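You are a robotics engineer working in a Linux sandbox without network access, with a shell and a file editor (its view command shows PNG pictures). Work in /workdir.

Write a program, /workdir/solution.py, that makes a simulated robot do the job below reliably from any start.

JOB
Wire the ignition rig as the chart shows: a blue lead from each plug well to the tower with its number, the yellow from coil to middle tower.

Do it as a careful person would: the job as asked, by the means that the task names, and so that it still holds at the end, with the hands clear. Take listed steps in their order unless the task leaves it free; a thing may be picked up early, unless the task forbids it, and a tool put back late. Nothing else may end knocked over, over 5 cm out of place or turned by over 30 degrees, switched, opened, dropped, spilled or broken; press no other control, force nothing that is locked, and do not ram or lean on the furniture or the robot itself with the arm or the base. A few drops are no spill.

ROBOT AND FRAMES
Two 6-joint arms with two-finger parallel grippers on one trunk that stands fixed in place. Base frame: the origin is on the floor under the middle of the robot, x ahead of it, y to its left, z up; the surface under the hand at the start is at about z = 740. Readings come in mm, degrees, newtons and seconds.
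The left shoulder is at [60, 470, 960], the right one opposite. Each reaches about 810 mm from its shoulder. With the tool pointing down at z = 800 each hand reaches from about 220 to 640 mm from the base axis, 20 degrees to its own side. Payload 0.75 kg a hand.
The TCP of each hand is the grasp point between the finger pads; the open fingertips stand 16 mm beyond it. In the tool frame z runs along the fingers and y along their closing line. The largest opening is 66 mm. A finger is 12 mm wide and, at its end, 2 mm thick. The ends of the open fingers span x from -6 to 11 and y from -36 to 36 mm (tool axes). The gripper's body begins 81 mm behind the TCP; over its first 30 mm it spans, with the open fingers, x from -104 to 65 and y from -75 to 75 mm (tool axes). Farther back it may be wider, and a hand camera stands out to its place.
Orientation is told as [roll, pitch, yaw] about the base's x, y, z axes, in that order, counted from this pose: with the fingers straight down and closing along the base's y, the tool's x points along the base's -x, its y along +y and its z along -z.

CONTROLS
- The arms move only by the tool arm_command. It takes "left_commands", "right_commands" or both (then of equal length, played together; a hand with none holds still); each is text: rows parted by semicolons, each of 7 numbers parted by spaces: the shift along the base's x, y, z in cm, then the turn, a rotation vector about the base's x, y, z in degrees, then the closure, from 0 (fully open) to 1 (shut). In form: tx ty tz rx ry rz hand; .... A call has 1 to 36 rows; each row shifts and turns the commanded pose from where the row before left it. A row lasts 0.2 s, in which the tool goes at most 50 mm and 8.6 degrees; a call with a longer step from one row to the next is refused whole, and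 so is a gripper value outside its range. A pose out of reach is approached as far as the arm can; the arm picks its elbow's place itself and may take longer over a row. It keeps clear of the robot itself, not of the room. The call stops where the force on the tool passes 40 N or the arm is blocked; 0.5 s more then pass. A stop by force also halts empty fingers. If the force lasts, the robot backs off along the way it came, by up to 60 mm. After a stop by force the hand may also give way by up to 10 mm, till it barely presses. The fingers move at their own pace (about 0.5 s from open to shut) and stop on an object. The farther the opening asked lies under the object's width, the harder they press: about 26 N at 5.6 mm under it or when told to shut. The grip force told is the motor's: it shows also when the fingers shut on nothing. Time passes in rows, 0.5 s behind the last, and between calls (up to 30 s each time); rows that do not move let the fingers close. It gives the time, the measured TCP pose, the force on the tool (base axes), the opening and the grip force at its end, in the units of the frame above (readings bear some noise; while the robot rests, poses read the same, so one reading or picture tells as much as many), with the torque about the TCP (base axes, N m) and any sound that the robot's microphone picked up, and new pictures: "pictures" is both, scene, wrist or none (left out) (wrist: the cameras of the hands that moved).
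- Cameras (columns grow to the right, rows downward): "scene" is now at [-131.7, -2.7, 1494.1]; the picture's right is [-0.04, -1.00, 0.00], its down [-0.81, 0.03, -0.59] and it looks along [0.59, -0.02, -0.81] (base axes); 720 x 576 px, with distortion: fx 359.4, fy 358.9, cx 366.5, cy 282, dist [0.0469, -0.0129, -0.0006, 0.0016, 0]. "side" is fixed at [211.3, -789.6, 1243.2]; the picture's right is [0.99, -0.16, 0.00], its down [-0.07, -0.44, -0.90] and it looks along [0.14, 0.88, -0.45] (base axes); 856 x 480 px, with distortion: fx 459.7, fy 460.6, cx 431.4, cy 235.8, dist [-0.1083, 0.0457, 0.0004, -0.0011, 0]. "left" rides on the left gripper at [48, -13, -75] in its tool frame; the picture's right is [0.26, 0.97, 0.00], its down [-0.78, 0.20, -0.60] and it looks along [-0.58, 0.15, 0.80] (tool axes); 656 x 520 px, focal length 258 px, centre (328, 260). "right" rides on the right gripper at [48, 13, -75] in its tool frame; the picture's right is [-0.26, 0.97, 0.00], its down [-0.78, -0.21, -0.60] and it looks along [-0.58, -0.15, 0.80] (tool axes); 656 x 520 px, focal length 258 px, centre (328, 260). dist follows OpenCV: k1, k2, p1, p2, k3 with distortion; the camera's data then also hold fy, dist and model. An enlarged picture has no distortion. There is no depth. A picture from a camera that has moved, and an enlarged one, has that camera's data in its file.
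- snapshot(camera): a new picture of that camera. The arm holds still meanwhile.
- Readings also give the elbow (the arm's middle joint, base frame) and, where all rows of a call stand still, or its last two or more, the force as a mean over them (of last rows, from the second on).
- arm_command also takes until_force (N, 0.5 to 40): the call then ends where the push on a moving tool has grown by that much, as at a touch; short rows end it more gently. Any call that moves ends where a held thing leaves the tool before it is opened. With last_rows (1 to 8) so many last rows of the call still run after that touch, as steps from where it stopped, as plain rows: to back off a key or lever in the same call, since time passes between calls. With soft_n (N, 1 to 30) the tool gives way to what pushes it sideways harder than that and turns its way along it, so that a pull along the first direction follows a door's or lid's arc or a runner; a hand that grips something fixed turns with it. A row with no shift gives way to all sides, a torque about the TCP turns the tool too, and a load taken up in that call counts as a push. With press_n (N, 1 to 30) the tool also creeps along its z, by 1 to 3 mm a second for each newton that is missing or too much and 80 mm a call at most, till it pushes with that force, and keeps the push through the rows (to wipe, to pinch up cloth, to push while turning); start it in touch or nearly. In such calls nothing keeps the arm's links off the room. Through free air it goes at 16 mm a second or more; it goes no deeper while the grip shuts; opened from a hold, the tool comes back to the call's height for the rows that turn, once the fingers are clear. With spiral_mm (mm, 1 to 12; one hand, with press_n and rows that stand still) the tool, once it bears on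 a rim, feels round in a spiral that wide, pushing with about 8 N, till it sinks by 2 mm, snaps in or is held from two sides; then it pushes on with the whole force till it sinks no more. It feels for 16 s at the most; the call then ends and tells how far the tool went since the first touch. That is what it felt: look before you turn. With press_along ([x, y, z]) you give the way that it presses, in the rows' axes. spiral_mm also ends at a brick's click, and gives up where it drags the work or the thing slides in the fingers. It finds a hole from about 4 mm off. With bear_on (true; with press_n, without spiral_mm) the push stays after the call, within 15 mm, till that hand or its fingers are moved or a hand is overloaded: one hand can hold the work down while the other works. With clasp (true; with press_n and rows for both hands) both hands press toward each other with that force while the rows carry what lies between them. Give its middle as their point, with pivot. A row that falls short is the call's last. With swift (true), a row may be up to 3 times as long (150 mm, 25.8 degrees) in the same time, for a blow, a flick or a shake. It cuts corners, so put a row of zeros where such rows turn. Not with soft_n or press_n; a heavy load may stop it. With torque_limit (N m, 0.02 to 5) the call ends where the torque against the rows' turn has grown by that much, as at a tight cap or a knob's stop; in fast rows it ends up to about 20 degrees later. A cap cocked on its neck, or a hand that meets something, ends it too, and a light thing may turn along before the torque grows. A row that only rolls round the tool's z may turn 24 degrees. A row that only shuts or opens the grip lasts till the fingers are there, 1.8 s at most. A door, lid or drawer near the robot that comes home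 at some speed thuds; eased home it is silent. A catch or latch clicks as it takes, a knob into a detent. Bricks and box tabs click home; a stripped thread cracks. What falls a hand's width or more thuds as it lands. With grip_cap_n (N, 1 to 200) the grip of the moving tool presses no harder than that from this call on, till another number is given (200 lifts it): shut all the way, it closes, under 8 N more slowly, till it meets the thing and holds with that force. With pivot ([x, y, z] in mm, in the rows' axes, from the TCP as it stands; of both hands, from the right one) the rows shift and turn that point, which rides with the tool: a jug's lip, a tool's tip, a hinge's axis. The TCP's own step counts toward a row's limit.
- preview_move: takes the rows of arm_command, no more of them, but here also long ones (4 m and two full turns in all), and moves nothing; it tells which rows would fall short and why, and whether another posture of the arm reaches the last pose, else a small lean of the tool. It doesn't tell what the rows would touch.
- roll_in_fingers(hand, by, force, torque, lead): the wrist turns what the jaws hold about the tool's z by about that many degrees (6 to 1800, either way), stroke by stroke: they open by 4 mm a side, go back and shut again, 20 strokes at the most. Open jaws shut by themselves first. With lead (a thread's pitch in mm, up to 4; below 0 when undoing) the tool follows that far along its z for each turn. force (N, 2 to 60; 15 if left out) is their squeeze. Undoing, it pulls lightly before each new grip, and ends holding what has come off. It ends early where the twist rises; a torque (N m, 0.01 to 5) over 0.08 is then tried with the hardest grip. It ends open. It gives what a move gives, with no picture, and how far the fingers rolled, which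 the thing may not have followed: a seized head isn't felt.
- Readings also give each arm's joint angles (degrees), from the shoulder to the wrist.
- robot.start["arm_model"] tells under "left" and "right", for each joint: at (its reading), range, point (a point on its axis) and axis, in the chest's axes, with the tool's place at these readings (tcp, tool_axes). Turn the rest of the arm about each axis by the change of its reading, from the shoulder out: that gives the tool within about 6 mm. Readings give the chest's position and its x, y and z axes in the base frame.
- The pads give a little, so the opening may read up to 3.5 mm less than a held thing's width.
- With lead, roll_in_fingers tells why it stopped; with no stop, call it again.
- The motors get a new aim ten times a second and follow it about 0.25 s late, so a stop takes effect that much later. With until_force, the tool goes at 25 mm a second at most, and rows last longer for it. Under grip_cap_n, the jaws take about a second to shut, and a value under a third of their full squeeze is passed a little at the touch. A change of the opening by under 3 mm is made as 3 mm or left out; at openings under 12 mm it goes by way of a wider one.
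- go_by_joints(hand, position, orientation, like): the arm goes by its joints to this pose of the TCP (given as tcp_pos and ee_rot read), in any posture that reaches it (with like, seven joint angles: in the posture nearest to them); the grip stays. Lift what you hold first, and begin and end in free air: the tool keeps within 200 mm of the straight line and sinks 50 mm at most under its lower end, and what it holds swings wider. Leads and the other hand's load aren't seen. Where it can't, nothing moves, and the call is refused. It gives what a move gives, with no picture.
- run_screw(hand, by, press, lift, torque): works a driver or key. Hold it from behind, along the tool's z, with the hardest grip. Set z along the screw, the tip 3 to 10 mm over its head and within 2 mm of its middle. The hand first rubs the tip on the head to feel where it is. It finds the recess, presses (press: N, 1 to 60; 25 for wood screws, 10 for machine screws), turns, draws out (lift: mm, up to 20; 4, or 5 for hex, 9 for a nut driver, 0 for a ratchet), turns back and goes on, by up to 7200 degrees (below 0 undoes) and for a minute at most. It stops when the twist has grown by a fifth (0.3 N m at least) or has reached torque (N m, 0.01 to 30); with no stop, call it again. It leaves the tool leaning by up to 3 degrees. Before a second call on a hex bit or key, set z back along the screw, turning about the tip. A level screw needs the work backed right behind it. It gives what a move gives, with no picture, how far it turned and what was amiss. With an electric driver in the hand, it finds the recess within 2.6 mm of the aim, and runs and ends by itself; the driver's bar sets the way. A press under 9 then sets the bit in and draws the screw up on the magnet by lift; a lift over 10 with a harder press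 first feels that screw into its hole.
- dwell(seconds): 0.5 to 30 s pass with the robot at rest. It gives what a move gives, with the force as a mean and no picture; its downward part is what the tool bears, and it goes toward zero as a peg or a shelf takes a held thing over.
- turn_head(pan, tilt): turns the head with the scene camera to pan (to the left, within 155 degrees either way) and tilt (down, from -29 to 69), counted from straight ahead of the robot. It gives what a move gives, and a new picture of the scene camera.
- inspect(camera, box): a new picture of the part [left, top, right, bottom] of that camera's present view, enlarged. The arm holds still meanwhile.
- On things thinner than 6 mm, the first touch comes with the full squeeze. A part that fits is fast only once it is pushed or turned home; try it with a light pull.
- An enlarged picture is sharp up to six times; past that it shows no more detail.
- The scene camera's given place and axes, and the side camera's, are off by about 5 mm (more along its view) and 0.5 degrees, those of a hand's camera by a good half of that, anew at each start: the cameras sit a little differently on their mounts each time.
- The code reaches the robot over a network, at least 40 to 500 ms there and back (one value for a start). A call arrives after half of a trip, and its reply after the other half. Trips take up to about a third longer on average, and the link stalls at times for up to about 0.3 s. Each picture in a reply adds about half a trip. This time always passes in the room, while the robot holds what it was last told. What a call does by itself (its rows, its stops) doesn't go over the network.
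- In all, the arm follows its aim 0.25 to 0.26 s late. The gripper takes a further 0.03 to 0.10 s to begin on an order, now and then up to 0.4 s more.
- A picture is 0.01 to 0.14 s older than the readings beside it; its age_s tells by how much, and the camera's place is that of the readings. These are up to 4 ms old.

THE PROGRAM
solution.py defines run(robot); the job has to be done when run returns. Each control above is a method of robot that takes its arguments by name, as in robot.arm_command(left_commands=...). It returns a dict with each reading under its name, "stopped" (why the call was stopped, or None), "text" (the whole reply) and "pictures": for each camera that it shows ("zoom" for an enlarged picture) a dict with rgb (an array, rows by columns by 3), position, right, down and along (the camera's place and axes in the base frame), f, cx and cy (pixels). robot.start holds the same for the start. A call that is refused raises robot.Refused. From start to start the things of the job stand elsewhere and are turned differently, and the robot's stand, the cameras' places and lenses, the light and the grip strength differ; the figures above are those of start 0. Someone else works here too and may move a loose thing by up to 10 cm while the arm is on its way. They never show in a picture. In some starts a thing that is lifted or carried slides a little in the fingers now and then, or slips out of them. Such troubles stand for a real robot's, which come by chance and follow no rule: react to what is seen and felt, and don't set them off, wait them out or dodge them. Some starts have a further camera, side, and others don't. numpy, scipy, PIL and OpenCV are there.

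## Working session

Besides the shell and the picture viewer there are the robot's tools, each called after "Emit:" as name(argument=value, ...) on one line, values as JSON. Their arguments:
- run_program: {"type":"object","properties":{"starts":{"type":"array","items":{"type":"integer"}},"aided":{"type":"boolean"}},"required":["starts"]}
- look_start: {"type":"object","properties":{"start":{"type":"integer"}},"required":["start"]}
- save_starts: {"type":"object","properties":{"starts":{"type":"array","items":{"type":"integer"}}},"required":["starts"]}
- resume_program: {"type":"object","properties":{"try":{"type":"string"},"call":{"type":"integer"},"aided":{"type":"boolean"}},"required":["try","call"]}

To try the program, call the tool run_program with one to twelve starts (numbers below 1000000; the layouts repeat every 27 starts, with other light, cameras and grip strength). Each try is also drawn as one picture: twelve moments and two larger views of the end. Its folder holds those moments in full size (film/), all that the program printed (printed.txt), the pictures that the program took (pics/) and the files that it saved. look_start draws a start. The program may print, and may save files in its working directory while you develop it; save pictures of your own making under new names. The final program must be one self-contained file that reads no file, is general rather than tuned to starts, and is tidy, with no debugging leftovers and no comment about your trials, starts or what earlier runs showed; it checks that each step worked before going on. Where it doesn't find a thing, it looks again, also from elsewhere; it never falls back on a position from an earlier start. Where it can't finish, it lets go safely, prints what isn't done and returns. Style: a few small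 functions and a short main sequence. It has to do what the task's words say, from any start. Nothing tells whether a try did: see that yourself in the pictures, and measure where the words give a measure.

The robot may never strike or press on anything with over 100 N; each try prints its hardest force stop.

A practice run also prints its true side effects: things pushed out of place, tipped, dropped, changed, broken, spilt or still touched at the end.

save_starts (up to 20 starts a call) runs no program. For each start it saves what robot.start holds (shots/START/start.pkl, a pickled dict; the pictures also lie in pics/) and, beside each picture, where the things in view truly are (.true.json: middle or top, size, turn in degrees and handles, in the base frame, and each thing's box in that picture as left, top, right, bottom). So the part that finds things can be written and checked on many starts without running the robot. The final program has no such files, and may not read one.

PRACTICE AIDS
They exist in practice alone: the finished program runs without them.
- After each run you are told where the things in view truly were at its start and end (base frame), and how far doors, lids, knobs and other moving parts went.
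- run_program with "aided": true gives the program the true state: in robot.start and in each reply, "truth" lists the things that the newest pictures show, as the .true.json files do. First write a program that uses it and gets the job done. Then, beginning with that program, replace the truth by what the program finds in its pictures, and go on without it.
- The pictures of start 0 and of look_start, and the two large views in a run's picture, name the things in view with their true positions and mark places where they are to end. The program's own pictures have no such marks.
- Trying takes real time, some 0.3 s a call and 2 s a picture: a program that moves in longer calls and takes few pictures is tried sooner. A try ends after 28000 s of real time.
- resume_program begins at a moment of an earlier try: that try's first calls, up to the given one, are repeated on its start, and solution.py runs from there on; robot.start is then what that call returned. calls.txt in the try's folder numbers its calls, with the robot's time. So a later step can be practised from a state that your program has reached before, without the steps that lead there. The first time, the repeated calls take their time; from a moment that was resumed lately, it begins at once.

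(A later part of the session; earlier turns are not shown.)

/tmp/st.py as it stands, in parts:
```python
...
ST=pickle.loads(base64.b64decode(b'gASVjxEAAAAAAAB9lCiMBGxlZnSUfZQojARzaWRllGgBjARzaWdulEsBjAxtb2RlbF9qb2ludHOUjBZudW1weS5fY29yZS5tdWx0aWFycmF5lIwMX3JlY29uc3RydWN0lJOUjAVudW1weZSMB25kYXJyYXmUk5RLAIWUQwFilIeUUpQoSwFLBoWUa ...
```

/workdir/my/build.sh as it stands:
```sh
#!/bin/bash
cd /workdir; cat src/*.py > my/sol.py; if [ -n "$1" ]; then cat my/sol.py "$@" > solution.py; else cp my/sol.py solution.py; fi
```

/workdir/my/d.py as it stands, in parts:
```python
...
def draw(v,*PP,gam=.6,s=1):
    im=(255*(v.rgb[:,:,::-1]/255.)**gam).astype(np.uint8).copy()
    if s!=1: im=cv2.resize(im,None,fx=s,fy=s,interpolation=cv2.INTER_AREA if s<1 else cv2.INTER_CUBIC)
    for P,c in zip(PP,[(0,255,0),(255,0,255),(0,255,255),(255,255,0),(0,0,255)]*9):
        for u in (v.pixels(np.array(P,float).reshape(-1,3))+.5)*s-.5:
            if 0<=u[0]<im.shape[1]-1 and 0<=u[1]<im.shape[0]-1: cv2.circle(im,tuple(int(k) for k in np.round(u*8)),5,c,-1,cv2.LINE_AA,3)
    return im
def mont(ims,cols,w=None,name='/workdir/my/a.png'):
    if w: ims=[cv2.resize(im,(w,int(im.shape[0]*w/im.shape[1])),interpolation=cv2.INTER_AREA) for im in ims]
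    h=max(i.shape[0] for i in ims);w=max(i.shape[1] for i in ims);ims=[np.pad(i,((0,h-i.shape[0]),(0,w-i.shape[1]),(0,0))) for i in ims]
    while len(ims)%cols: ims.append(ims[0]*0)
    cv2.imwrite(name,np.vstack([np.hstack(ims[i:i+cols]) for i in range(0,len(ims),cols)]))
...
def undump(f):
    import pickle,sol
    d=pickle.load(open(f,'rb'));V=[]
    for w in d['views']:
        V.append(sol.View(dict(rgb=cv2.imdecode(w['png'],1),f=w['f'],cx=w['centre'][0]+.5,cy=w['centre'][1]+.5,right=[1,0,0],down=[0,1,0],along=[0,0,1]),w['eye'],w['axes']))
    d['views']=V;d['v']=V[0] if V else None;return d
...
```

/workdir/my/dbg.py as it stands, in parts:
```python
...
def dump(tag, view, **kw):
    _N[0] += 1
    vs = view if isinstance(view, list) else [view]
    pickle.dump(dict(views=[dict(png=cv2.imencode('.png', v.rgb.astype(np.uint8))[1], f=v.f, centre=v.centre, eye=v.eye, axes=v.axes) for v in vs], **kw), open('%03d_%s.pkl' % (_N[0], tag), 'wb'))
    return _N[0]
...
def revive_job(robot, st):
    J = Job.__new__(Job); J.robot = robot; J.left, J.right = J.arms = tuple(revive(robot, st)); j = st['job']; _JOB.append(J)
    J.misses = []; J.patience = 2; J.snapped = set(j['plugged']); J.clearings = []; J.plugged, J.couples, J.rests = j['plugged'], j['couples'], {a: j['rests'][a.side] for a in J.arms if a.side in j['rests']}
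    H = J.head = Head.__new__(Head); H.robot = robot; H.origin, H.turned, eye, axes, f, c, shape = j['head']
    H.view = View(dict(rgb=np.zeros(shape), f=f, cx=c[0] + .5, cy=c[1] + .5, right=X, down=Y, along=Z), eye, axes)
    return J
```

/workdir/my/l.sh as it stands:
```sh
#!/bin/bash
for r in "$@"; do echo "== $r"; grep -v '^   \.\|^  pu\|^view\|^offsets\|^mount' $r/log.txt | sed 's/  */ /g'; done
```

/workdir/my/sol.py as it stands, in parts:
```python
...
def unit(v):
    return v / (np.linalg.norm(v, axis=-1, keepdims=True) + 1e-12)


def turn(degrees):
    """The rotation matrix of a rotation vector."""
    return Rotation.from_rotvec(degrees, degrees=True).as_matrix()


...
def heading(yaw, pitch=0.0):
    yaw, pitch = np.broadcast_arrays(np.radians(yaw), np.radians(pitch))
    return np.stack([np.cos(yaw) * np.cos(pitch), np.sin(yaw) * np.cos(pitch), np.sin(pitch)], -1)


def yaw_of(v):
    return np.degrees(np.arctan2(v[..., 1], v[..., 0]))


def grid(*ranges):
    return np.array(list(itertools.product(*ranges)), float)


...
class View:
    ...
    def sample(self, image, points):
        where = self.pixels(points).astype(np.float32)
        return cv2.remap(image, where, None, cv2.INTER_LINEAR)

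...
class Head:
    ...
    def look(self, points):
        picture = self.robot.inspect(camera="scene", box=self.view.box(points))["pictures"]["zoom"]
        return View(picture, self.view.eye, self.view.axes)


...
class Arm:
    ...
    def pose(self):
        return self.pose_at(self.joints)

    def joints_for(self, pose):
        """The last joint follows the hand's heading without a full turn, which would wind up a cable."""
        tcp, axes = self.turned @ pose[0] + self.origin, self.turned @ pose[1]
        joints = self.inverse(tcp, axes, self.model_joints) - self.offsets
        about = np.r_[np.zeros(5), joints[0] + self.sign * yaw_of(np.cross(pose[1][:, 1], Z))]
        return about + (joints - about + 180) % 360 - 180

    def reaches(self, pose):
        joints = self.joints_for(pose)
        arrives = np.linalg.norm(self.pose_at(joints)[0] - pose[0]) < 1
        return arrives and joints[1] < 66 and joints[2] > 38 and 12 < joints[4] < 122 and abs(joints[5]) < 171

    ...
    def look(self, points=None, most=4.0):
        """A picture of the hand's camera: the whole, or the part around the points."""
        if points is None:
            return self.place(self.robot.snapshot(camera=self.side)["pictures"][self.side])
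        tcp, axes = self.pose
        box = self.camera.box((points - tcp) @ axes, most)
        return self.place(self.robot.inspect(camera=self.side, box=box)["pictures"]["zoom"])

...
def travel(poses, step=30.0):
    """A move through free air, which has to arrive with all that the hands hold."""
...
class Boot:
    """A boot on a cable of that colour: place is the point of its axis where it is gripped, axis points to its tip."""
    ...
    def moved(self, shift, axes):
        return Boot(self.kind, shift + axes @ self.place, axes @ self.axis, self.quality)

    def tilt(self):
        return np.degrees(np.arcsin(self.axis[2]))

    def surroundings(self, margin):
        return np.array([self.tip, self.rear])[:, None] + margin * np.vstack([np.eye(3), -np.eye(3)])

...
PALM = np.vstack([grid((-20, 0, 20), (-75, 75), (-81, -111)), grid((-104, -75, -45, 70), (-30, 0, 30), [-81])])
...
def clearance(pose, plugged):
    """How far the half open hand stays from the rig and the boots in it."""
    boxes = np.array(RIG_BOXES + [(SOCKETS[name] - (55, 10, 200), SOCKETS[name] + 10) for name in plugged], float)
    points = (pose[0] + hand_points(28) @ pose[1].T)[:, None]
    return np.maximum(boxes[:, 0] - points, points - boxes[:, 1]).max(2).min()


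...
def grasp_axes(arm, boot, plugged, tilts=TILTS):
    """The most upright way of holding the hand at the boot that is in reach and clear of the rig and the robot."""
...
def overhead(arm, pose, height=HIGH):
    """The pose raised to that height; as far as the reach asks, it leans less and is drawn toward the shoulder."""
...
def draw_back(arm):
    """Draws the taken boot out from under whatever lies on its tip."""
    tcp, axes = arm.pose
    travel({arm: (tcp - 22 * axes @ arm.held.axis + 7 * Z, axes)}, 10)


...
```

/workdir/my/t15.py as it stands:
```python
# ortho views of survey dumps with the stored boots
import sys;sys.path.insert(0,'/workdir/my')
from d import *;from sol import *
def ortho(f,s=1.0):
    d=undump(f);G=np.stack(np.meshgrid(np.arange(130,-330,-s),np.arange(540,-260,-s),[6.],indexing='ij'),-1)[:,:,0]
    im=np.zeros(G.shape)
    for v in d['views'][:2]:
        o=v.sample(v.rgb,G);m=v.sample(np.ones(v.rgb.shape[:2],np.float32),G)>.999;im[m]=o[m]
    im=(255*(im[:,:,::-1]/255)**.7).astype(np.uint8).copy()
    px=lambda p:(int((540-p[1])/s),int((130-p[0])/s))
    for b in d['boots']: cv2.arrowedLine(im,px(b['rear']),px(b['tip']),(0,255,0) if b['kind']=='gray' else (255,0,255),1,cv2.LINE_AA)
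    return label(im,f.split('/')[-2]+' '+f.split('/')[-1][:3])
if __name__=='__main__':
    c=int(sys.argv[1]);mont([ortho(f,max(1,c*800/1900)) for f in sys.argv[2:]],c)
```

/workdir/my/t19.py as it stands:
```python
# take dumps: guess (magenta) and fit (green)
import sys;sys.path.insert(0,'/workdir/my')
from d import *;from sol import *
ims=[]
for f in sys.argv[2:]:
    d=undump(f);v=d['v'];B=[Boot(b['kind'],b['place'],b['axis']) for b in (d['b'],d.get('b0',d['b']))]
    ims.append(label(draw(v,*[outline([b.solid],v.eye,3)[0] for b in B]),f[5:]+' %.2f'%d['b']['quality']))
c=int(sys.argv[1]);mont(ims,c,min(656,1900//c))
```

```bash
cd /workdir; my/l.sh runs/037_start163 | head -60 | cut -c1-330; python3 my/t15.py 2 runs/037_start163/011_survey.pkl runs/037_start163/014_survey.pkl runs/037_start163/018_survey.pkl runs/037_start163/029_survey.pkl
```

```text
== runs/037_start163
head [ 532.7 -164.5 738.5] [0. 0. 0.4] 0.43
survey 11 4 bb(-176,482)79 yg(-72,167)134 bg(-168,-167)-89 bg(-61,-158)-99 bg(-248,-123)-87 bb(-267,366)94 bg(-177,-5)-81 bb(-13,289)53 bb(-34,328)90
doubts [[18.0, 18.0, 18.0, 1.9], [18.0, 18.0, 2.1, 18.0], [1.6, 11.2, 13.9, 18.0], [8.0, 3.1, 15.2, 18.0]]
crossing 12 [-33.2 260.4 7. ] 36 200
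covers 1.00 True
lane [-228. -95. 0.]
tug left (array([-219., 434., 0.]), 90)
take 13 left gray [-74. 169.6 11.8] off [-1.9 2. 3.5] yaw 141 pitch -21 q 0.28 [0.13, -0.46, -0.88]
held [ 2.8 0.4 13.4] 10.30
survey 14 2 bb(-37,338)71 yg(-110,137)-54 yg(-224,441)98 bg(-62,-143)-76 bb(-169,480)74 bg(-171,-5)-81 bg(-248,-123)-87 bb(-269,367)90 bg(-250,171)-97
doubts [[3.0, 18.0, 18.0, 18.0], [18.0, -0.2, 18.0, 18.0], [18.0, 18.0, -1.8, 18.0]]
crossing 15 [-183. 431.2 7. ] 196 120
covers 1.00 True
lane [-150. -55. 0.]
take 16 left gray [-230.3 440.5 13.3] off [-6.1 -0.5 4.9] yaw 97 pitch -4 q 0.40 [-0.05, 0.28, -0.96]
held [ 1.9 0.6 10.4] 10.30
take 17 right gray [-114.2 138.3 12.5] off [-3.8 0.3 4.2] yaw -55 pitch 2 q 0.38 [0.13, -0.17, -0.98]
held [1.7 1.4 8.7] 10.30
survey 18 2 bb(-37,338)71 bg(-62,-143)-76 bb(-168,480)75 yg(-147,273)88 yg(-144,-56)-88 bg(-248,-123)-87 bb(-269,367)90 bg(-251,170)-98 bg(-169,-6)-78
doubts [[-2.2, 18.0, 18.0, 18.0], [18.0, 18.0, 18.0, -2.2], [18.0, -2.0, 18.0, 18.0]]
crossing 19 [-181.9 430.6 7. ] 196 144
covers 0.00 False
tug right (array([-144.9, -165. , 0. ]), -90)
take 20 right gray [-149.5 -56.9 8.6] off [-4.6 0.1 0.3] yaw -88 pitch 1 q 0.40 [0.0, -0.33, -0.94]
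held [ 3.1 -0.9 12. ] 10.60
survey 21 2 bb(-37,338)71 bg(-62,-143)-76 bb(-168,480)75 yg(-145,-165)-90 bg(-169,-5)-78 bg(-248,-123)-87 bb(-269,367)90 yg(-155,164)94 bg(-251,170)-98
doubts [[-1.9, 18.0, 18.0, 18.0], [18.0, -2.2, 18.0, 18.0], [18.0, 18.0, -1.9, 18.0]]
crossing 22 [-182.3 432.8 7. ] 196 140
covers 0.00 False
check 0
survey 23 4 yg(-149,165)93 bb(-37,338)71 bg(-245,170)-96 bg(-62,-143)-77 bb(-168,480)75 yg(-145,-165)-89 bg(-175,-9)-82 bg(-248,-123)-87 bb(-266,365)94
doubts [[18.0, -2.3, 18.0, 18.0], [18.0, 18.0, -2.8, 18.0], [18.0, 18.0, 18.0, -1.5]]
crossing 24 [-182.3 431. 7. ] 196 140
take 25 left black [-43.8 337. 11.1] off [-6.4 -1.2 2.8] yaw 73 pitch 1 q 0.41 [0.45, 0.06, -0.89]
held [ 2.3 1.2 13.2] 11.50
take 26 right gray [ -68.5 -143.6 9.4] off [-5.9 0.2 1.3] yaw -78 pitch 1 q 0.41 [0.08, -0.33, -0.94]
held [ 4.3 3.1 10.6] 10.30
sight 27 tower 2 held [ 5.3 -0.9 10.2] tilt 20 dtip [ 1. -0.9 -0.1] 0.38 socket [-0.4 -1. -0.2] 0.28 gap 15.60
SNAP 17 [15.5 0.4 -0.2] [16.8 -0.2 -1.3]
sight 28 well 2 held [ 1.5 0.8 14.3] tilt 21 dtip [-0.7 1. 1.5] 0.38 socket [ 0.6 0.7 -1.4] 0.18 gap 17.30
SNAP 14 [25.5 0.3 -0.7] [25.8 0.2 -1.4]
check 2
survey 29 4 yg(-151,166)95 bg(-247,171)-96 bb(-168,480)75 yg(-145,-165)-89 bg(-174,-8)-83 bg(-248,-123)-87 bb(-268,366)94
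doubts [[18.0, -2.7, 18.0], [18.0, 18.0, -1.8]]
crossing 30 [-183. 430.2 7. ] 196 108
tug right (array([-184.1, -160. , 0. ]), -90)
take 31 right gray [-175.8 -6.1 9.2] off [-1.7 2.7 0.3] yaw -82 pitch 1 q 0.40 [0.05, -0.38, -0.92]
held [ 3.8 -0.6 10.9] 10.30
check 2
survey 32 4 bg(-253,-142)-66 yg(-149,-168)-89 yg(-151,167)95 bg(-180,-161)-88 bb(-43,485)71 bb(-123,320)70 bb(-291,323)66 bb(-313,227)-87
doubts [[18.0, 18.0], [16.2, 1.4], [14.4, 18.0], [18.0, 18.0]]
crossing 33 [-177.3 99. 7. ] 192 32
crossing 34 [-307. 269. 7.] 0 0
take 35 left black [-49.4 484. 13.5] off [-6.3 -1.1 5.4] yaw 71 pitch -2 q 0.44 [0.09, 0.28, -0.95]
held [ 4.8 3.8 17.2] 11.50
take 36 right gray [-176.3 15.4 0.6] off [ 8.1 0.5 -7.4] yaw -95 pitch -15 q 0.14 [-0.01, -0.36, -0.93]
take 37 right gray [-189. 11.8 42.2] off [-4.6 -3. 34.2] yaw -93 pitch -10 q 0.20 [-0.01, -0.36, -0.93]
TROUBLE a boot doesn't lie where it seemed to
EVENT 466.4 {'heard': 'thud, thud'}
```

View /workdir/my/a.png

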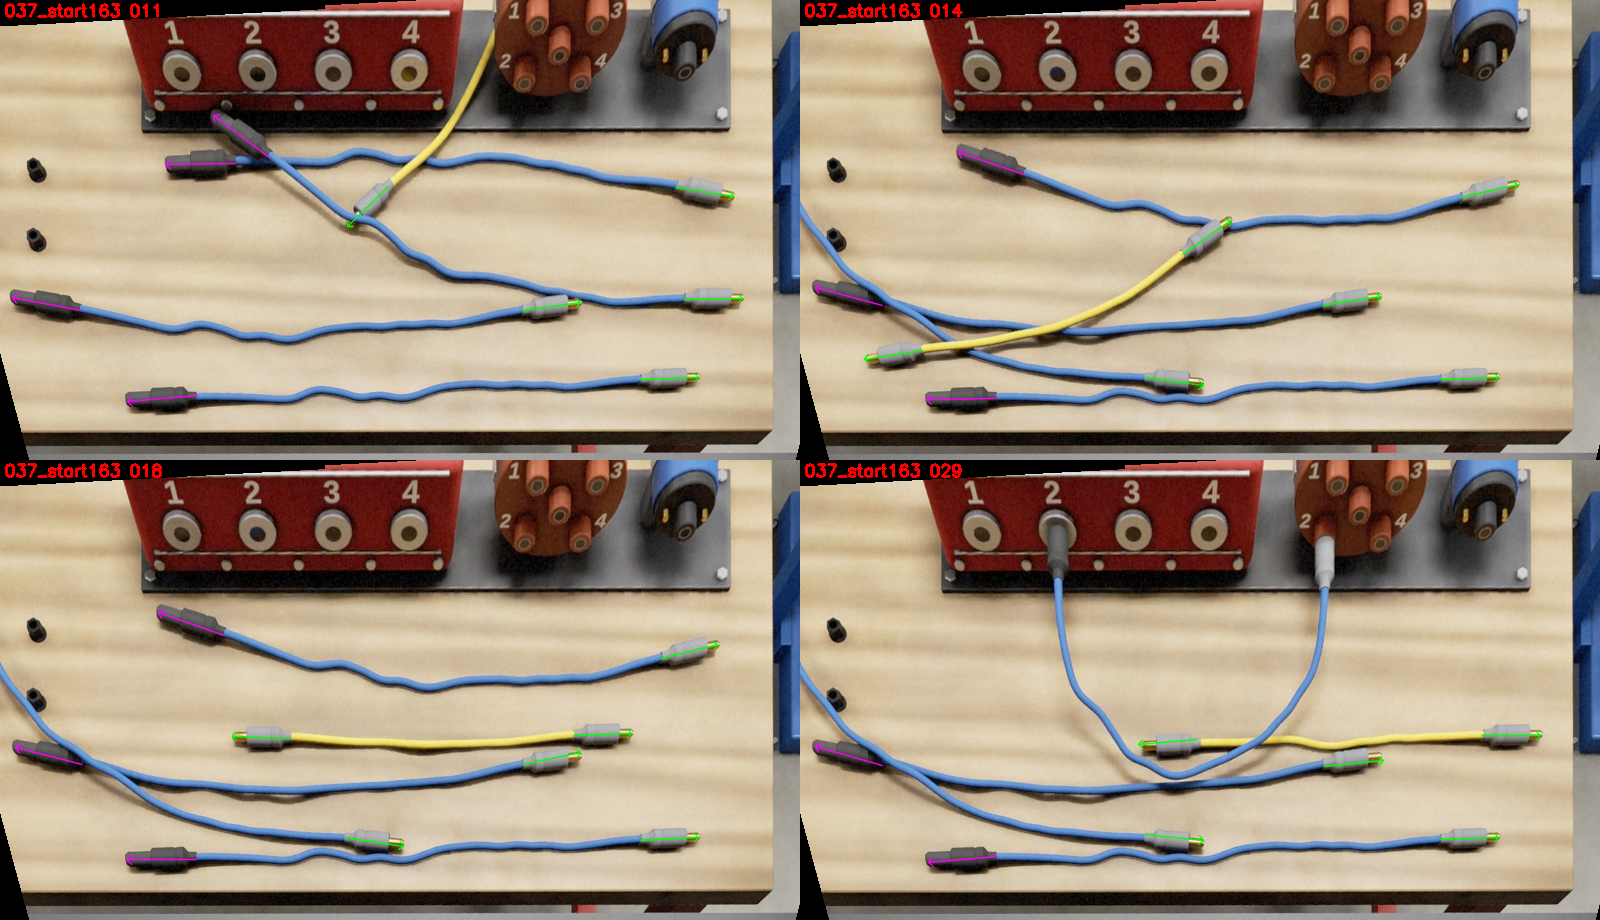

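```bash
cd /workdir; ls runs | tr '\n' ' ' | cut -c1-3000; for r in runs/*start136 runs/*start109 runs/*start55 runs/*start82 runs/*start28 runs/*start1; do grep -m3 'take\|tug' $r/log.txt 2>/dev/null| cut -c1-200 | sed "s|^|$r |"; done; python3 my/t19.py 2 runs/037_start163/013_take.pkl $(ls runs/033_start136/*take.pkl | head -1); grep -n -A16 '^take 13' runs/037_start163/log.txt | sed 's/  */ /g' | cut -c1-200
```

```text
002_start0 003_start0 004_start0 005_start2 005_start3 005_start6 006_start30 007_start1 007_start4 007_start5 007_start8 008_start4 008_start5 009_start5 010_start3 011_start3 012_start3 013_start3 014_start11 015_start11 016_start11 017_start11 018_start0 018_start11 018_start3 019_start11 019_start3 019_start8 020_start8 021_start3 022_start1 022_start13 022_start5 022_start6 023_start27 023_start31 023_start34 023_start36 023_start39 023_start40 024_start28 024_start29 024_start32 024_start33 024_start35 024_start37 024_start38 024_start57 026_start56 026_start63 026_start64 026_start65 026_start66 026_start84 027_start28 027_start35 027_start55 027_start65 027_start66 027_start82 028_start14 028_start15 028_start16 028_start17 028_start18 028_start19 029_start17 030_start109 030_start41 030_start42 030_start44 030_start68 030_start69 030_start71 031_start17 032_start20 032_start21 032_start22 032_start23 032_start24 032_start25 032_start26 032_start98 033_start113 033_start115 033_start116 033_start122 033_start123 033_start125 033_start126 033_start129 033_start131 033_start132 033_start133 033_start136 034_start126 035_start126 036_start136 037_start135 037_start137 037_start138 037_start139 037_start141 037_start144 037_start145 037_start146 037_start147 037_start150 037_start153 037_start163 
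runs/033_start136 tug left (array([-217.,  430.,    0.]), 90)
runs/033_start136 take 13 left gray [-74.4 166.8  11.4] off [-1.6 -0.9  3.1] yaw 134 pitch -4 q 0.27 [0.05, -0.5, -0.87]
runs/033_start136 take 15 left gray [-220.9  434.3    8.3] off [-0.4 -0.1 -0.1] yaw 90 pitch 1 q 0.40 [-0.0, 0.33, -0.95]
runs/036_start136 tug left (array([-220.,  430.,    0.]), 90)
runs/036_start136 take 2 left black [-179.6  480.7    9.8] off [-1.2 -1.7  1.5] yaw 82 pitch 0 q 0.44 [0.05, 0.34, -0.94]
runs/036_start136 take 4 left black [-221.3  431.2    9.3] off [-0.9  0.9  0.8] yaw 90 pitch 1 q 0.44 [0.01, 0.34, -0.94]
runs/027_start55 tug left (array([-213.,  434.,    0.]), 90)
runs/027_start55 take 12 left gray [-74.2 167.5  10.3] off [-2.2 -0.3  2.1] yaw 132 pitch -2 q 0.27 [0.13, -0.48, -0.87]
runs/027_start55 tug right (array([-131.2, -165. ,    0. ]), -90)
runs/027_start82 tug left (array([-215.,  430.,    0.]), 90)
runs/027_start82 take 12 left gray [-74.7 166.3  12. ] off [-2.3 -1.5  3.8] yaw 131 pitch -0 q 0.27 [0.09, -0.46, -0.88]
runs/027_start82 take 14 left gray [-220.6  429.8    7.4] off [-2.5 -2.3 -1. ] yaw 93 pitch -1 q 0.41 [-0.02, 0.33, -0.94]
runs/024_start28 take 17 left black [-38.8 326.1  10.8] off [-9.8 -7.6  2.8] yaw 93 pitch 0 q 0.37 [0.4, 0.23, -0.89]
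runs/024_start28 take 18 right gray [ -63.5 -159.1    9.7] off [-2.  -0.3  1.6] yaw -101 pitch 1 q 0.40 [0.04, -0.24, -0.97]
runs/024_start28 take 22 left black [-75.5 317.1  10.2] off [-11.9  -7.1   2.2] yaw 68 pitch 0 q 0.40 [0.46, 0.04, -0.89]
runs/027_start28 tug left (array([-213.,  434.,    0.]), 90)
runs/027_start28 take 12 left gray [-74.7 168.1  11.3] off [-2.5  0.2  3. ] yaw 139 pitch -15 q 0.28 [0.14, -0.53, -0.84]
runs/027_start28 take 14 left gray [-232.1  427.1   10. ] off [-4.9 -0.7  1.7] yaw 105 pitch -1 q 0.41 [-0.09, 0.31, -0.95]
runs/022_start1 tug left (array([-217.,  430.,    0.]), 90)
runs/022_start1 take 12 left gray [-73.7 164.9  11.2] off [-1.4 -2.7  2.9] yaw 133 pitch -3 q 0.29 [0.3, -0.08, -0.95]
runs/022_start1 take 14 left gray [-229.4  436.9    9.8] off [-3.9 -5.3  1.5] yaw 101 pitch -7 q 0.39 [-0.04, 0.22, -0.97]
73:take 13 left gray [-74. 169.6 11.8] off [-1.9 2. 3.5] yaw 141 pitch -21 q 0.28 [0.13, -0.46, -0.88]
74- . 91.8 l [-79.5 178.5 45. ] lag [-0. -1.8 1.4 2.2 -0.5 -2.3] F [ 4.5 -3.3 -4.1] gap 26.90 
75- . 92.9 l [-80.7 179.9 39.3] lag [-0.4 1.2 0.4 1.2 0.4 -1.3] F [ 0.5 -0.3 1.5] gap 26.90 
76- . 93.8 l [-79.2 180.5 30.5] lag [-0.4 1.1 -0.4 0.9 1. -1.1] F [-4.7 3.7 1.8] gap 26.90 
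77- . 94.7 l [-80.4 180.5 26.2] lag [-0.1 1.1 -0.4 1.3 0.5 -1.6] F [-3.8 2.8 2.1] gap 26.90 
78- . 95.7 l [-79.8 179.7 23.3] lag [-0.1 1.1 -0.3 1.3 0.3 -1.6] F [-2.6 3.6 3.2] gap 26.90 
79- . 96.6 l [-79.7 179.5 22.9] lag [-0.1 1. -0.3 1.1 0.5 -1.2] F [-2.5 2.7 2.2] gap 18.00 
80- . 97.5 l [-79.2 178.6 20.8] lag [-0. 1.1 -0.4 0.6 0.5 -0.8] F [-2.3 3.8 3. ] gap 18.00 
81- . 98.6 l [-79.4 177.9 20.6] lag [-0. 1. -0.3 -0.2 0.4 -0.1] F [-3.9 3.2 3.8] gap 10.30 
82-held [ 2.8 0.4 13.4] 10.30
83- . 99.9 l [-64.3 168.7 30.2] lag [-0.3 0.9 -0.9 0.2 0.4 -0. ] F [-6.8 4.1 2.4] gap 10.30 
84- . 101.6 l [-54.8 159.8 71.8] lag [-0.2 -2.6 1.6 0.2 -1.3 -0.1] F [-0.4 -1. -3.1] gap 10.30 
85- . 103.2 l [-71.2 183.6 133. ] lag [-0. -1.1 1. 0.1 -0.1 -0.1] F [ 4.7 -5.8 -2.4] gap 10.30 
86- . 106.9 l [-214.4 436.7 148.7] lag [ 1.2 0.4 2.7 -2.1 -4.1 1.4] F [ 3.9 -3.3 -2.6] gap 10.30 
87- . 108.8 l [-220.7 442. 57.1] lag [ 0.4 2.9 -0.8 -0.4 -0.1 0.8] F [1.8 0.4 2.5] gap 10.30 
88- . 109.9 l [-218.6 440.5 33.1] lag [ 0.3 1.1 -0.6 -0.6 0.2 1.2] F [-4.1 3.5 4.9] gap 10.30 
89- . 110.8 l [-217.9 440.3 26.6] lag [ 0.1 1.4 -0.4 1. -0.1 -0.9] F [-5.9 11.6 17.4] gap 10.60 
```

View /workdir/my/a.png

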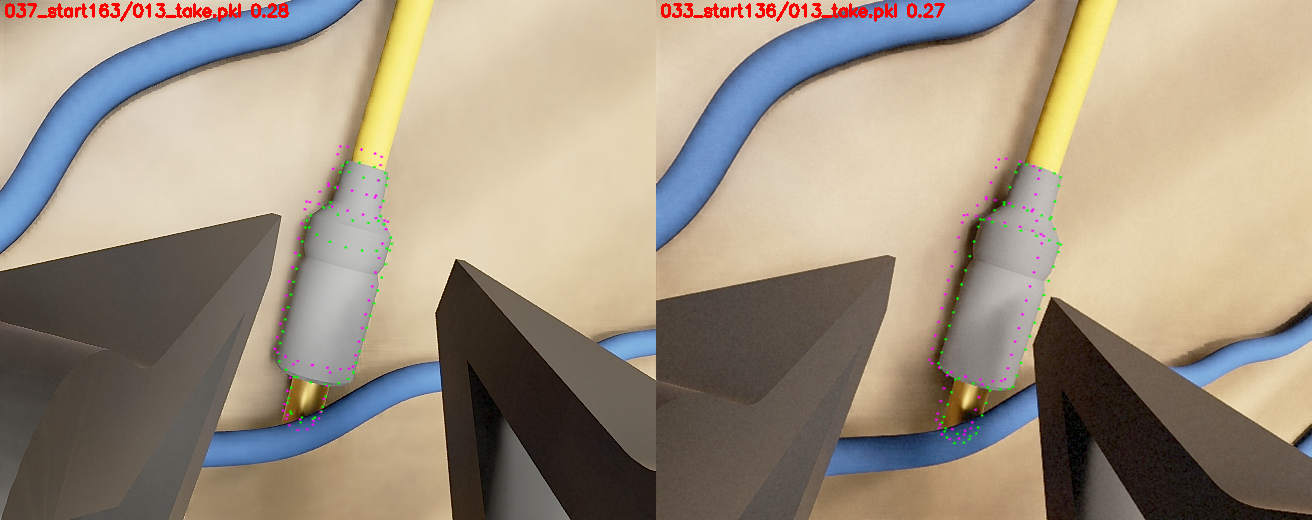

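```bash
cd /workdir; cat my/exp.py my/e32.py; grep -n ' 9[6-9]\.\| 10[0-4]\.' runs/037_start163/calls.txt | cut -c1-140; head -3 runs/037_start163/calls.txt | cut -c1-200; cat my/d.py
```

```text
# usage: python3 my/exp.py runs/X call file.py  -> solution.py with ST = arms' state at that call
import sys,pickle,base64,subprocess;sys.path.insert(0,'/workdir/my')
from d import recs
run,call,f=sys.argv[1:4]
t=float([l for l in open(run+'/calls.txt') if l.split()[0]==call][0].split()[1])
st=[r for r in recs(run) if r['reply']['clock']<=t+.06][-1]['st']
open('/tmp/st.py','w').write("\nimport base64\nST=pickle.loads(base64.b64decode(%r))\n"%base64.b64encode(pickle.dumps(st)))
subprocess.run(['my/build.sh','my/dbg.py','/tmp/st.py',f])
def run(robot):
    J = revive_job(robot, ST); J.snapped.add('coil')
    J.persist(J.wire_next, 3)
    J.survey('blue')
    print(len(J.plugged))
56:56 96.6 s arm_command
57:57 97.5 s arm_command
58:58 98.6 s arm_command
59:59 99.9 s arm_command
60:60 101.6 s arm_command
61:61 103.2 s arm_command
1 2.5 s arm_command
2 2.7 s snapshot
3 3.2 s inspect
import numpy as np,cv2
np.set_printoptions(precision=1,suppress=True,linewidth=200)
def draw(v,*PP,gam=.6,s=1):
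    im=(255*(v.rgb[:,:,::-1]/255.)**gam).astype(np.uint8).copy()
    if s!=1: im=cv2.resize(im,None,fx=s,fy=s,interpolation=cv2.INTER_AREA if s<1 else cv2.INTER_CUBIC)
    for P,c in zip(PP,[(0,255,0),(255,0,255),(0,255,255),(255,255,0),(0,0,255)]*9):
        for u in (v.pixels(np.array(P,float).reshape(-1,3))+.5)*s-.5:
            if 0<=u[0]<im.shape[1]-1 and 0<=u[1]<im.shape[0]-1: cv2.circle(im,tuple(int(k) for k in np.round(u*8)),5,c,-1,cv2.LINE_AA,3)
    return im
def mont(ims,cols,w=None,name='/workdir/my/a.png'):
    if w: ims=[cv2.resize(im,(w,int(im.shape[0]*w/im.shape[1])),interpolation=cv2.INTER_AREA) for im in ims]
    h=max(i.shape[0] for i in ims);w=max(i.shape[1] for i in ims);ims=[np.pad(i,((0,h-i.shape[0]),(0,w-i.shape[1]),(0,0))) for i in ims]
    while len(ims)%cols: ims.append(ims[0]*0)
    cv2.imwrite(name,np.vstack([np.hstack(ims[i:i+cols]) for i in range(0,len(ims),cols)]))
def label(im,t): return cv2.putText(im,t,(4,16),0,.55,(0,0,255),2)
def undump(f):
    import pickle,sol
    d=pickle.load(open(f,'rb'));V=[]
    for w in d['views']:
        V.append(sol.View(dict(rgb=cv2.imdecode(w['png'],1),f=w['f'],cx=w['centre'][0]+.5,cy=w['centre'][1]+.5,right=[1,0,0],down=[0,1,0],along=[0,0,1]),w['eye'],w['axes']))
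    d['views']=V;d['v']=V[0] if V else None;return d
def recs(run):
    import pickle
    f=open(run+'/rec.pkl','rb');out=[]
    while True:
        try: out.append(pickle.load(f))
        except EOFError: return out
```

```bash
cd /workdir; cat > my/e33.py <<'E'
def run(robot):
    J = revive_job(robot, ST); A = J.left
    tcp, axes = A.pose
    seen = Boot('gray', (-74, 169.6, 11.8), heading(141, -21))
    A.held = Boot(seen.kind, (seen.place - tcp) @ axes * (1, 0, 1), seen.axis @ axes * (1, 0, 1))
    def pic():
        dump('p', [A.look(), J.head.look(grid((-200, 20), (0, 400), (0, 100)))])
    pic()
    draw_back(A); pic()
    poses = {A: (A.pose[0] - 12 * A.pose[1] @ A.held.axis + 45 * Z, A.pose[1])}
    travel(poses, 15); pic()
    travel({arm: overhead(arm, pose, 130) for arm, pose in poses.items()}, 20); pic()
E
python3 my/exp.py runs/037_start163 58 my/e33.py
```

```text
(no output)
```

Emit:
resume_program(try="037_start163", call=58)

```text
start 163: the program ran to its end; ended at 106 s after 11 calls; force stops 0; side effects: ign lead4 a is still touched; ign lead2 is still touched; picture: runs/038_start163/film.png
truly, at the start (base frame, mm): ignition lead middle [283.0, -52.0, 745.0]; plug boot middle [273.0, 203.0, 749.0], turned -174.0 degrees; tower boot middle [293.0, -301.0, 748.0], turned 2.0 degrees; ignition lead middle [349.0, 64.0, 745.0]; plug boot middle [369.0, 317.0, 749.0], turned -11.0 degrees; tower boot middle [364.0, -184.0, 748.0], turned 13.0 degrees; ignition lead middle [415.0, -103.0, 749.0]; plug boot middle [526.0, 122.0, 759.0], turned -82.0 degrees; tower boot middle [372.0, -345.0, 748.0], turned 180.0 degrees; ignition lead middle [510.0, -91.0, 745.0]; plug boot middle [508.0, 164.0, 749.0], turned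 4.0 degrees; tower boot middle [479.0, -337.0, 748.0], turned 168.0 degrees; coil lead middle [594.0, -108.0, 768.0]; tower boot middle [466.0, -3.0, 749.0], turned -137.0 degrees; tower boot middle [727.0, -185.0, 830.0], turned 67.0 degrees; flange nut middle [435.0, 330.0, 746.0], turned -90.0 degrees
truly, at the end (base frame, mm): ignition lead middle [283.0, -52.0, 745.0]; plug boot middle [273.0, 203.0, 749.0], turned -174.0 degrees; tower boot middle [293.0, -301.0, 748.0], turned 2.0 degrees; ignition lead middle [349.0, 64.0, 745.0]; plug boot middle [369.0, 317.0, 749.0], turned -11.0 degrees; tower boot middle [364.0, -184.0, 748.0], turned 13.0 degrees; ignition lead middle [458.0, 17.0, 827.0]; plug boot middle [538.0, 232.0, 762.0], turned 144.0 degrees; tower boot middle [391.0, -195.0, 757.0], turned -1.0 degrees; ignition lead middle [510.0, -91.0, 745.0]; plug boot middle [508.0, 164.0, 749.0], turned -176.0 degrees; tower boot middle [479.0, -337.0, 749.0], turned -12.0 degrees; coil lead middle [587.0, -102.0, 814.0]; tower boot middle [473.0, 4.0, 860.0], turned -131.0 degrees; tower boot middle [712.0, -196.0, 808.0], turned 60.0 degrees; wiring chart middle [795.0, -105.0, 873.0], turned -93.0 degrees
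```

```bash
cd /workdir; cat > my/t33.py <<'E'
import sys;sys.path.insert(0,'/workdir/my')
from d import *
D=[undump(f) for f in sys.argv[1:]]
mont([draw(d['views'][k],gam=.8) for k in (0,1) for d in D],len(D),min(600,1900//len(D)))
E
python3 my/t33.py runs/038_start163/*_p.pkl
```

```text
(no output)
```

View /workdir/my/a.png

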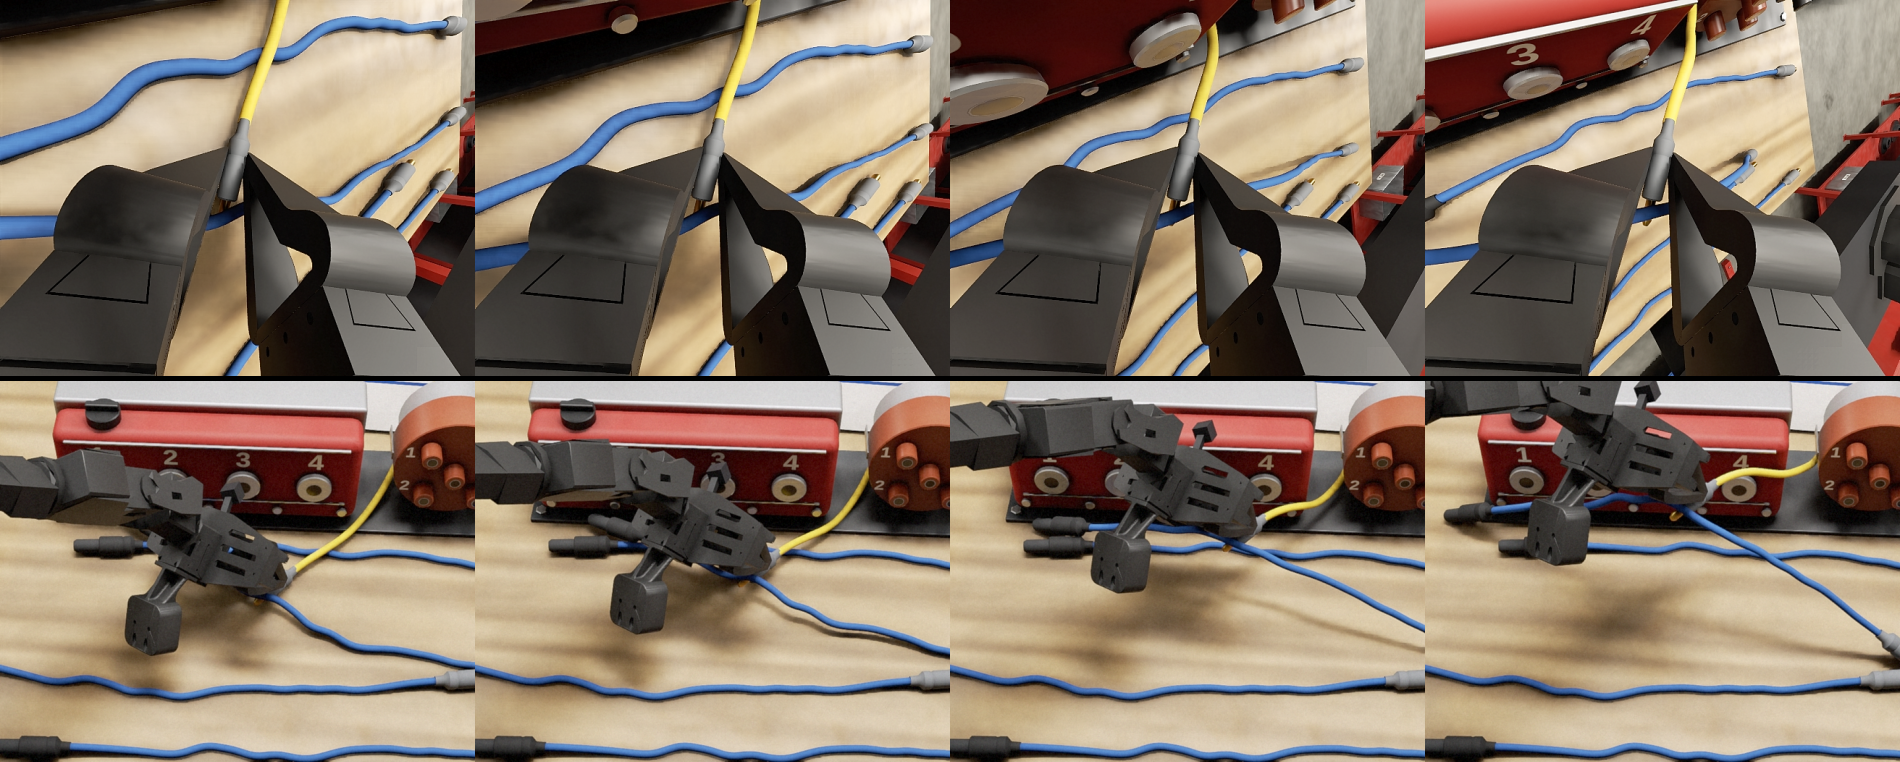

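```bash
cd /workdir; cat > my/e33.py <<'E'
def laden(arm):
    boot = arm.held.moved(*arm.pose)
    view = arm.look(boot.surroundings(14))
    r, _, b = view.sample(view.rgb, np.linspace(boot.place, boot.tip, 20)[None])[0].T
    print((b / (r + 8)).round(1))
    return view

def run(robot):
    J = revive_job(robot, ST); A = J.left
    tcp, axes = A.pose
    seen = Boot('gray', (-74, 169.6, 11.8), heading(141, -21))
    A.held = Boot(seen.kind, (seen.place - tcp) @ axes * (1, 0, 1), seen.axis @ axes * (1, 0, 1))
    def pic():
        dump('p', [laden(A), J.head.look(grid((-200, 20), (0, 400), (0, 100)))])
    pic()
    travel({A: (A.pose[0] - 12 * A.pose[1] @ A.held.axis + 45 * Z, A.pose[1])}, 15); pic()
    for pitch in (-35, -50, -65):
        boot = A.held.moved(*A.pose)
        dipped = Boot(boot.kind, boot.place, heading(yaw_of(boot.axis), pitch))
        axes = grasp_axes(A, dipped, set(), [A.held.tilt()])
        print(pitch, axes)
        if axes is not None:
            travel({A: (boot.place - axes @ A.held.place, axes)}, 15); pic()
E
python3 my/exp.py runs/037_start163 58 my/e33.py
```

```text
(no output)
```

Emit:
resume_program(try="037_start163", call=58)

```text
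start 163: the program ran to its end; ended at 105 s after 8 calls; force stops 0; side effects: ign lead4 a is still touched; picture: runs/039_start163/film.png
truly, at the start (base frame, mm): ignition lead middle [283.0, -52.0, 745.0]; plug boot middle [273.0, 203.0, 749.0], turned -174.0 degrees; tower boot middle [293.0, -301.0, 748.0], turned 2.0 degrees; ignition lead middle [349.0, 64.0, 745.0]; plug boot middle [369.0, 317.0, 749.0], turned -11.0 degrees; tower boot middle [364.0, -184.0, 748.0], turned 13.0 degrees; ignition lead middle [415.0, -103.0, 749.0]; plug boot middle [526.0, 122.0, 759.0], turned -82.0 degrees; tower boot middle [372.0, -345.0, 748.0], turned 180.0 degrees; ignition lead middle [510.0, -91.0, 745.0]; plug boot middle [508.0, 164.0, 749.0], turned 4.0 degrees; tower boot middle [479.0, -337.0, 748.0], turned 168.0 degrees; coil lead middle [594.0, -108.0, 768.0]; tower boot middle [466.0, -3.0, 749.0], turned -137.0 degrees; tower boot middle [727.0, -185.0, 830.0], turned 67.0 degrees; flange nut middle [435.0, 330.0, 746.0], turned -90.0 degrees
truly, at the end (base frame, mm): ignition lead middle [283.0, -52.0, 745.0]; plug boot middle [273.0, 203.0, 749.0], turned -174.0 degrees; tower boot middle [293.0, -301.0, 748.0], turned 2.0 degrees; ignition lead middle [349.0, 64.0, 745.0]; plug boot middle [369.0, 317.0, 749.0], turned -10.0 degrees; tower boot middle [362.0, -185.0, 749.0], turned -175.0 degrees; ignition lead middle [397.0, -139.0, 746.0]; plug boot middle [488.0, 98.0, 750.0], turned -28.0 degrees; tower boot middle [351.0, -383.0, 749.0], turned 175.0 degrees; ignition lead middle [510.0, -90.0, 745.0]; plug boot middle [508.0, 164.0, 750.0], turned -175.0 degrees; tower boot middle [480.0, -337.0, 749.0],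 turned -11.0 degrees; coil lead middle [605.0, -114.0, 776.0]; tower boot middle [476.0, -16.0, 793.0], turned -123.0 degrees; tower boot middle [727.0, -190.0, 823.0], turned 74.0 degrees; wiring chart middle [795.0, -105.0, 873.0], turned -93.0 degrees
[0.9 0.9 0.9 0.9 0.9 0.9 0.9 0.9 0.9 0.9 0.9 0.9 0.9 0.1 0.1 0.1 0.  0.  2.3 2.7]
[0.9 0.9 0.9 0.9 0.9 0.9 0.9 0.9 0.9 0.9 0.9 0.9 0.9 0.  0.  0.  0.1 0.1 1.5 2.8]
-35 [[ 0.8 -0.4  0.4]
 [ 0.  -0.7 -0.7]
 [ 0.6  0.6 -0.5]]
[0.9 0.9 0.9 0.9 0.9 0.9 0.8 0.8 0.8 0.7 0.6 0.6 0.4 0.  0.1 0.1 0.1 0.1 0.1 0.1]
-50 None
-65 None
```

```bash
cd /workdir; cat runs/039_start163/printed.txt; python3 my/t33.py runs/039_start163/*_p.pkl
```

```text
[0.9 0.9 0.9 0.9 0.9 0.9 0.9 0.9 0.9 0.9 0.9 0.9 0.9 0.1 0.1 0.1 0.  0.  2.3 2.7]
[0.9 0.9 0.9 0.9 0.9 0.9 0.9 0.9 0.9 0.9 0.9 0.9 0.9 0.  0.  0.  0.1 0.1 1.5 2.8]
-35 [[ 0.8 -0.4  0.4]
 [ 0.  -0.7 -0.7]
 [ 0.6  0.6 -0.5]]
[0.9 0.9 0.9 0.9 0.9 0.9 0.8 0.8 0.8 0.7 0.6 0.6 0.4 0.  0.1 0.1 0.1 0.1 0.1 0.1]
-50 None
-65 None
```

View /workdir/my/a.png

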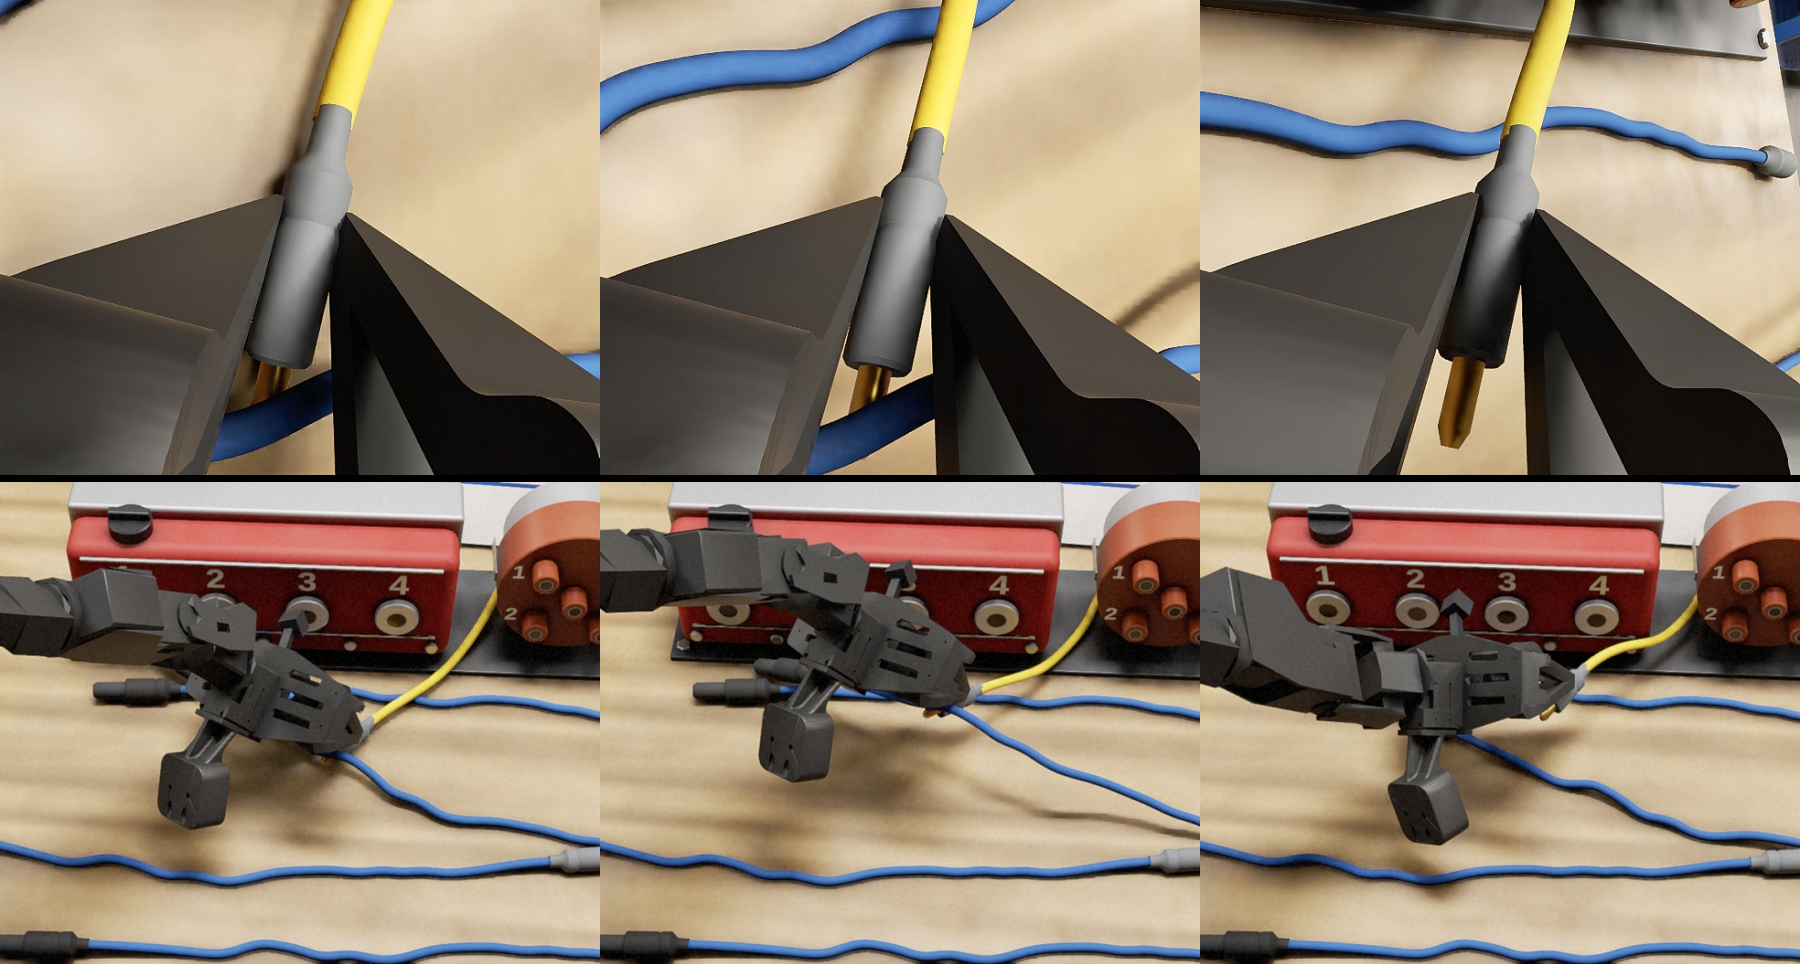

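```bash
cd /workdir; cat > my/e33.py <<'E'
def laden(arm):
    boot = arm.held.moved(*arm.pose)
    view = arm.look(boot.surroundings(14))
    r, _, b = view.sample(view.rgb, np.linspace(boot.place, boot.tip, 20)[None])[0].T
    print((b / (r + 8)).round(1))
    return view

def run(robot):
    J = revive_job(robot, ST); arm = A = J.left
    tcp, axes = A.pose
    seen = Boot('gray', (-74, 169.6, 11.8), heading(141, -21))
    A.held = Boot(seen.kind, (seen.place - tcp) @ axes * (1, 0, 1), seen.axis @ axes * (1, 0, 1))
    def pic():
        dump('p', [laden(A), J.head.look(grid((-200, 20), (0, 400), (0, 100)))])
    boot, axes = arm.held.moved(*arm.pose), arm.pose[1]
    print(boot.tip, boot.axis, A.held.tilt(), axes)
    way = unit(boot.axis * (1, 1, 0))
    for back, height in ((12, 0), (26, 4), (30, 25)):
        tip = boot.tip - back * way + height * Z
        poses = [(tip - dipped @ arm.held.tip, dipped) for dipped in turn(np.outer(range(40, -1, -8), np.cross(Z, way))) @ axes]
        print([(arm.reaches(p), round(clearance(p, set())), round((p[0] + PALM @ p[1].T)[:, 2].min())) for p in poses], [arm.joints_for(p) for p in poses])
        travel({arm: next((pose for pose in poses if arm.reaches(pose) and clearance(pose, set()) > 3), poses[-1])}, 15)
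        print(arm.held.moved(*arm.pose).tip, arm.force)
        pic()
E
python3 my/exp.py runs/037_start163 58 my/e33.py
```

```text
(no output)
```

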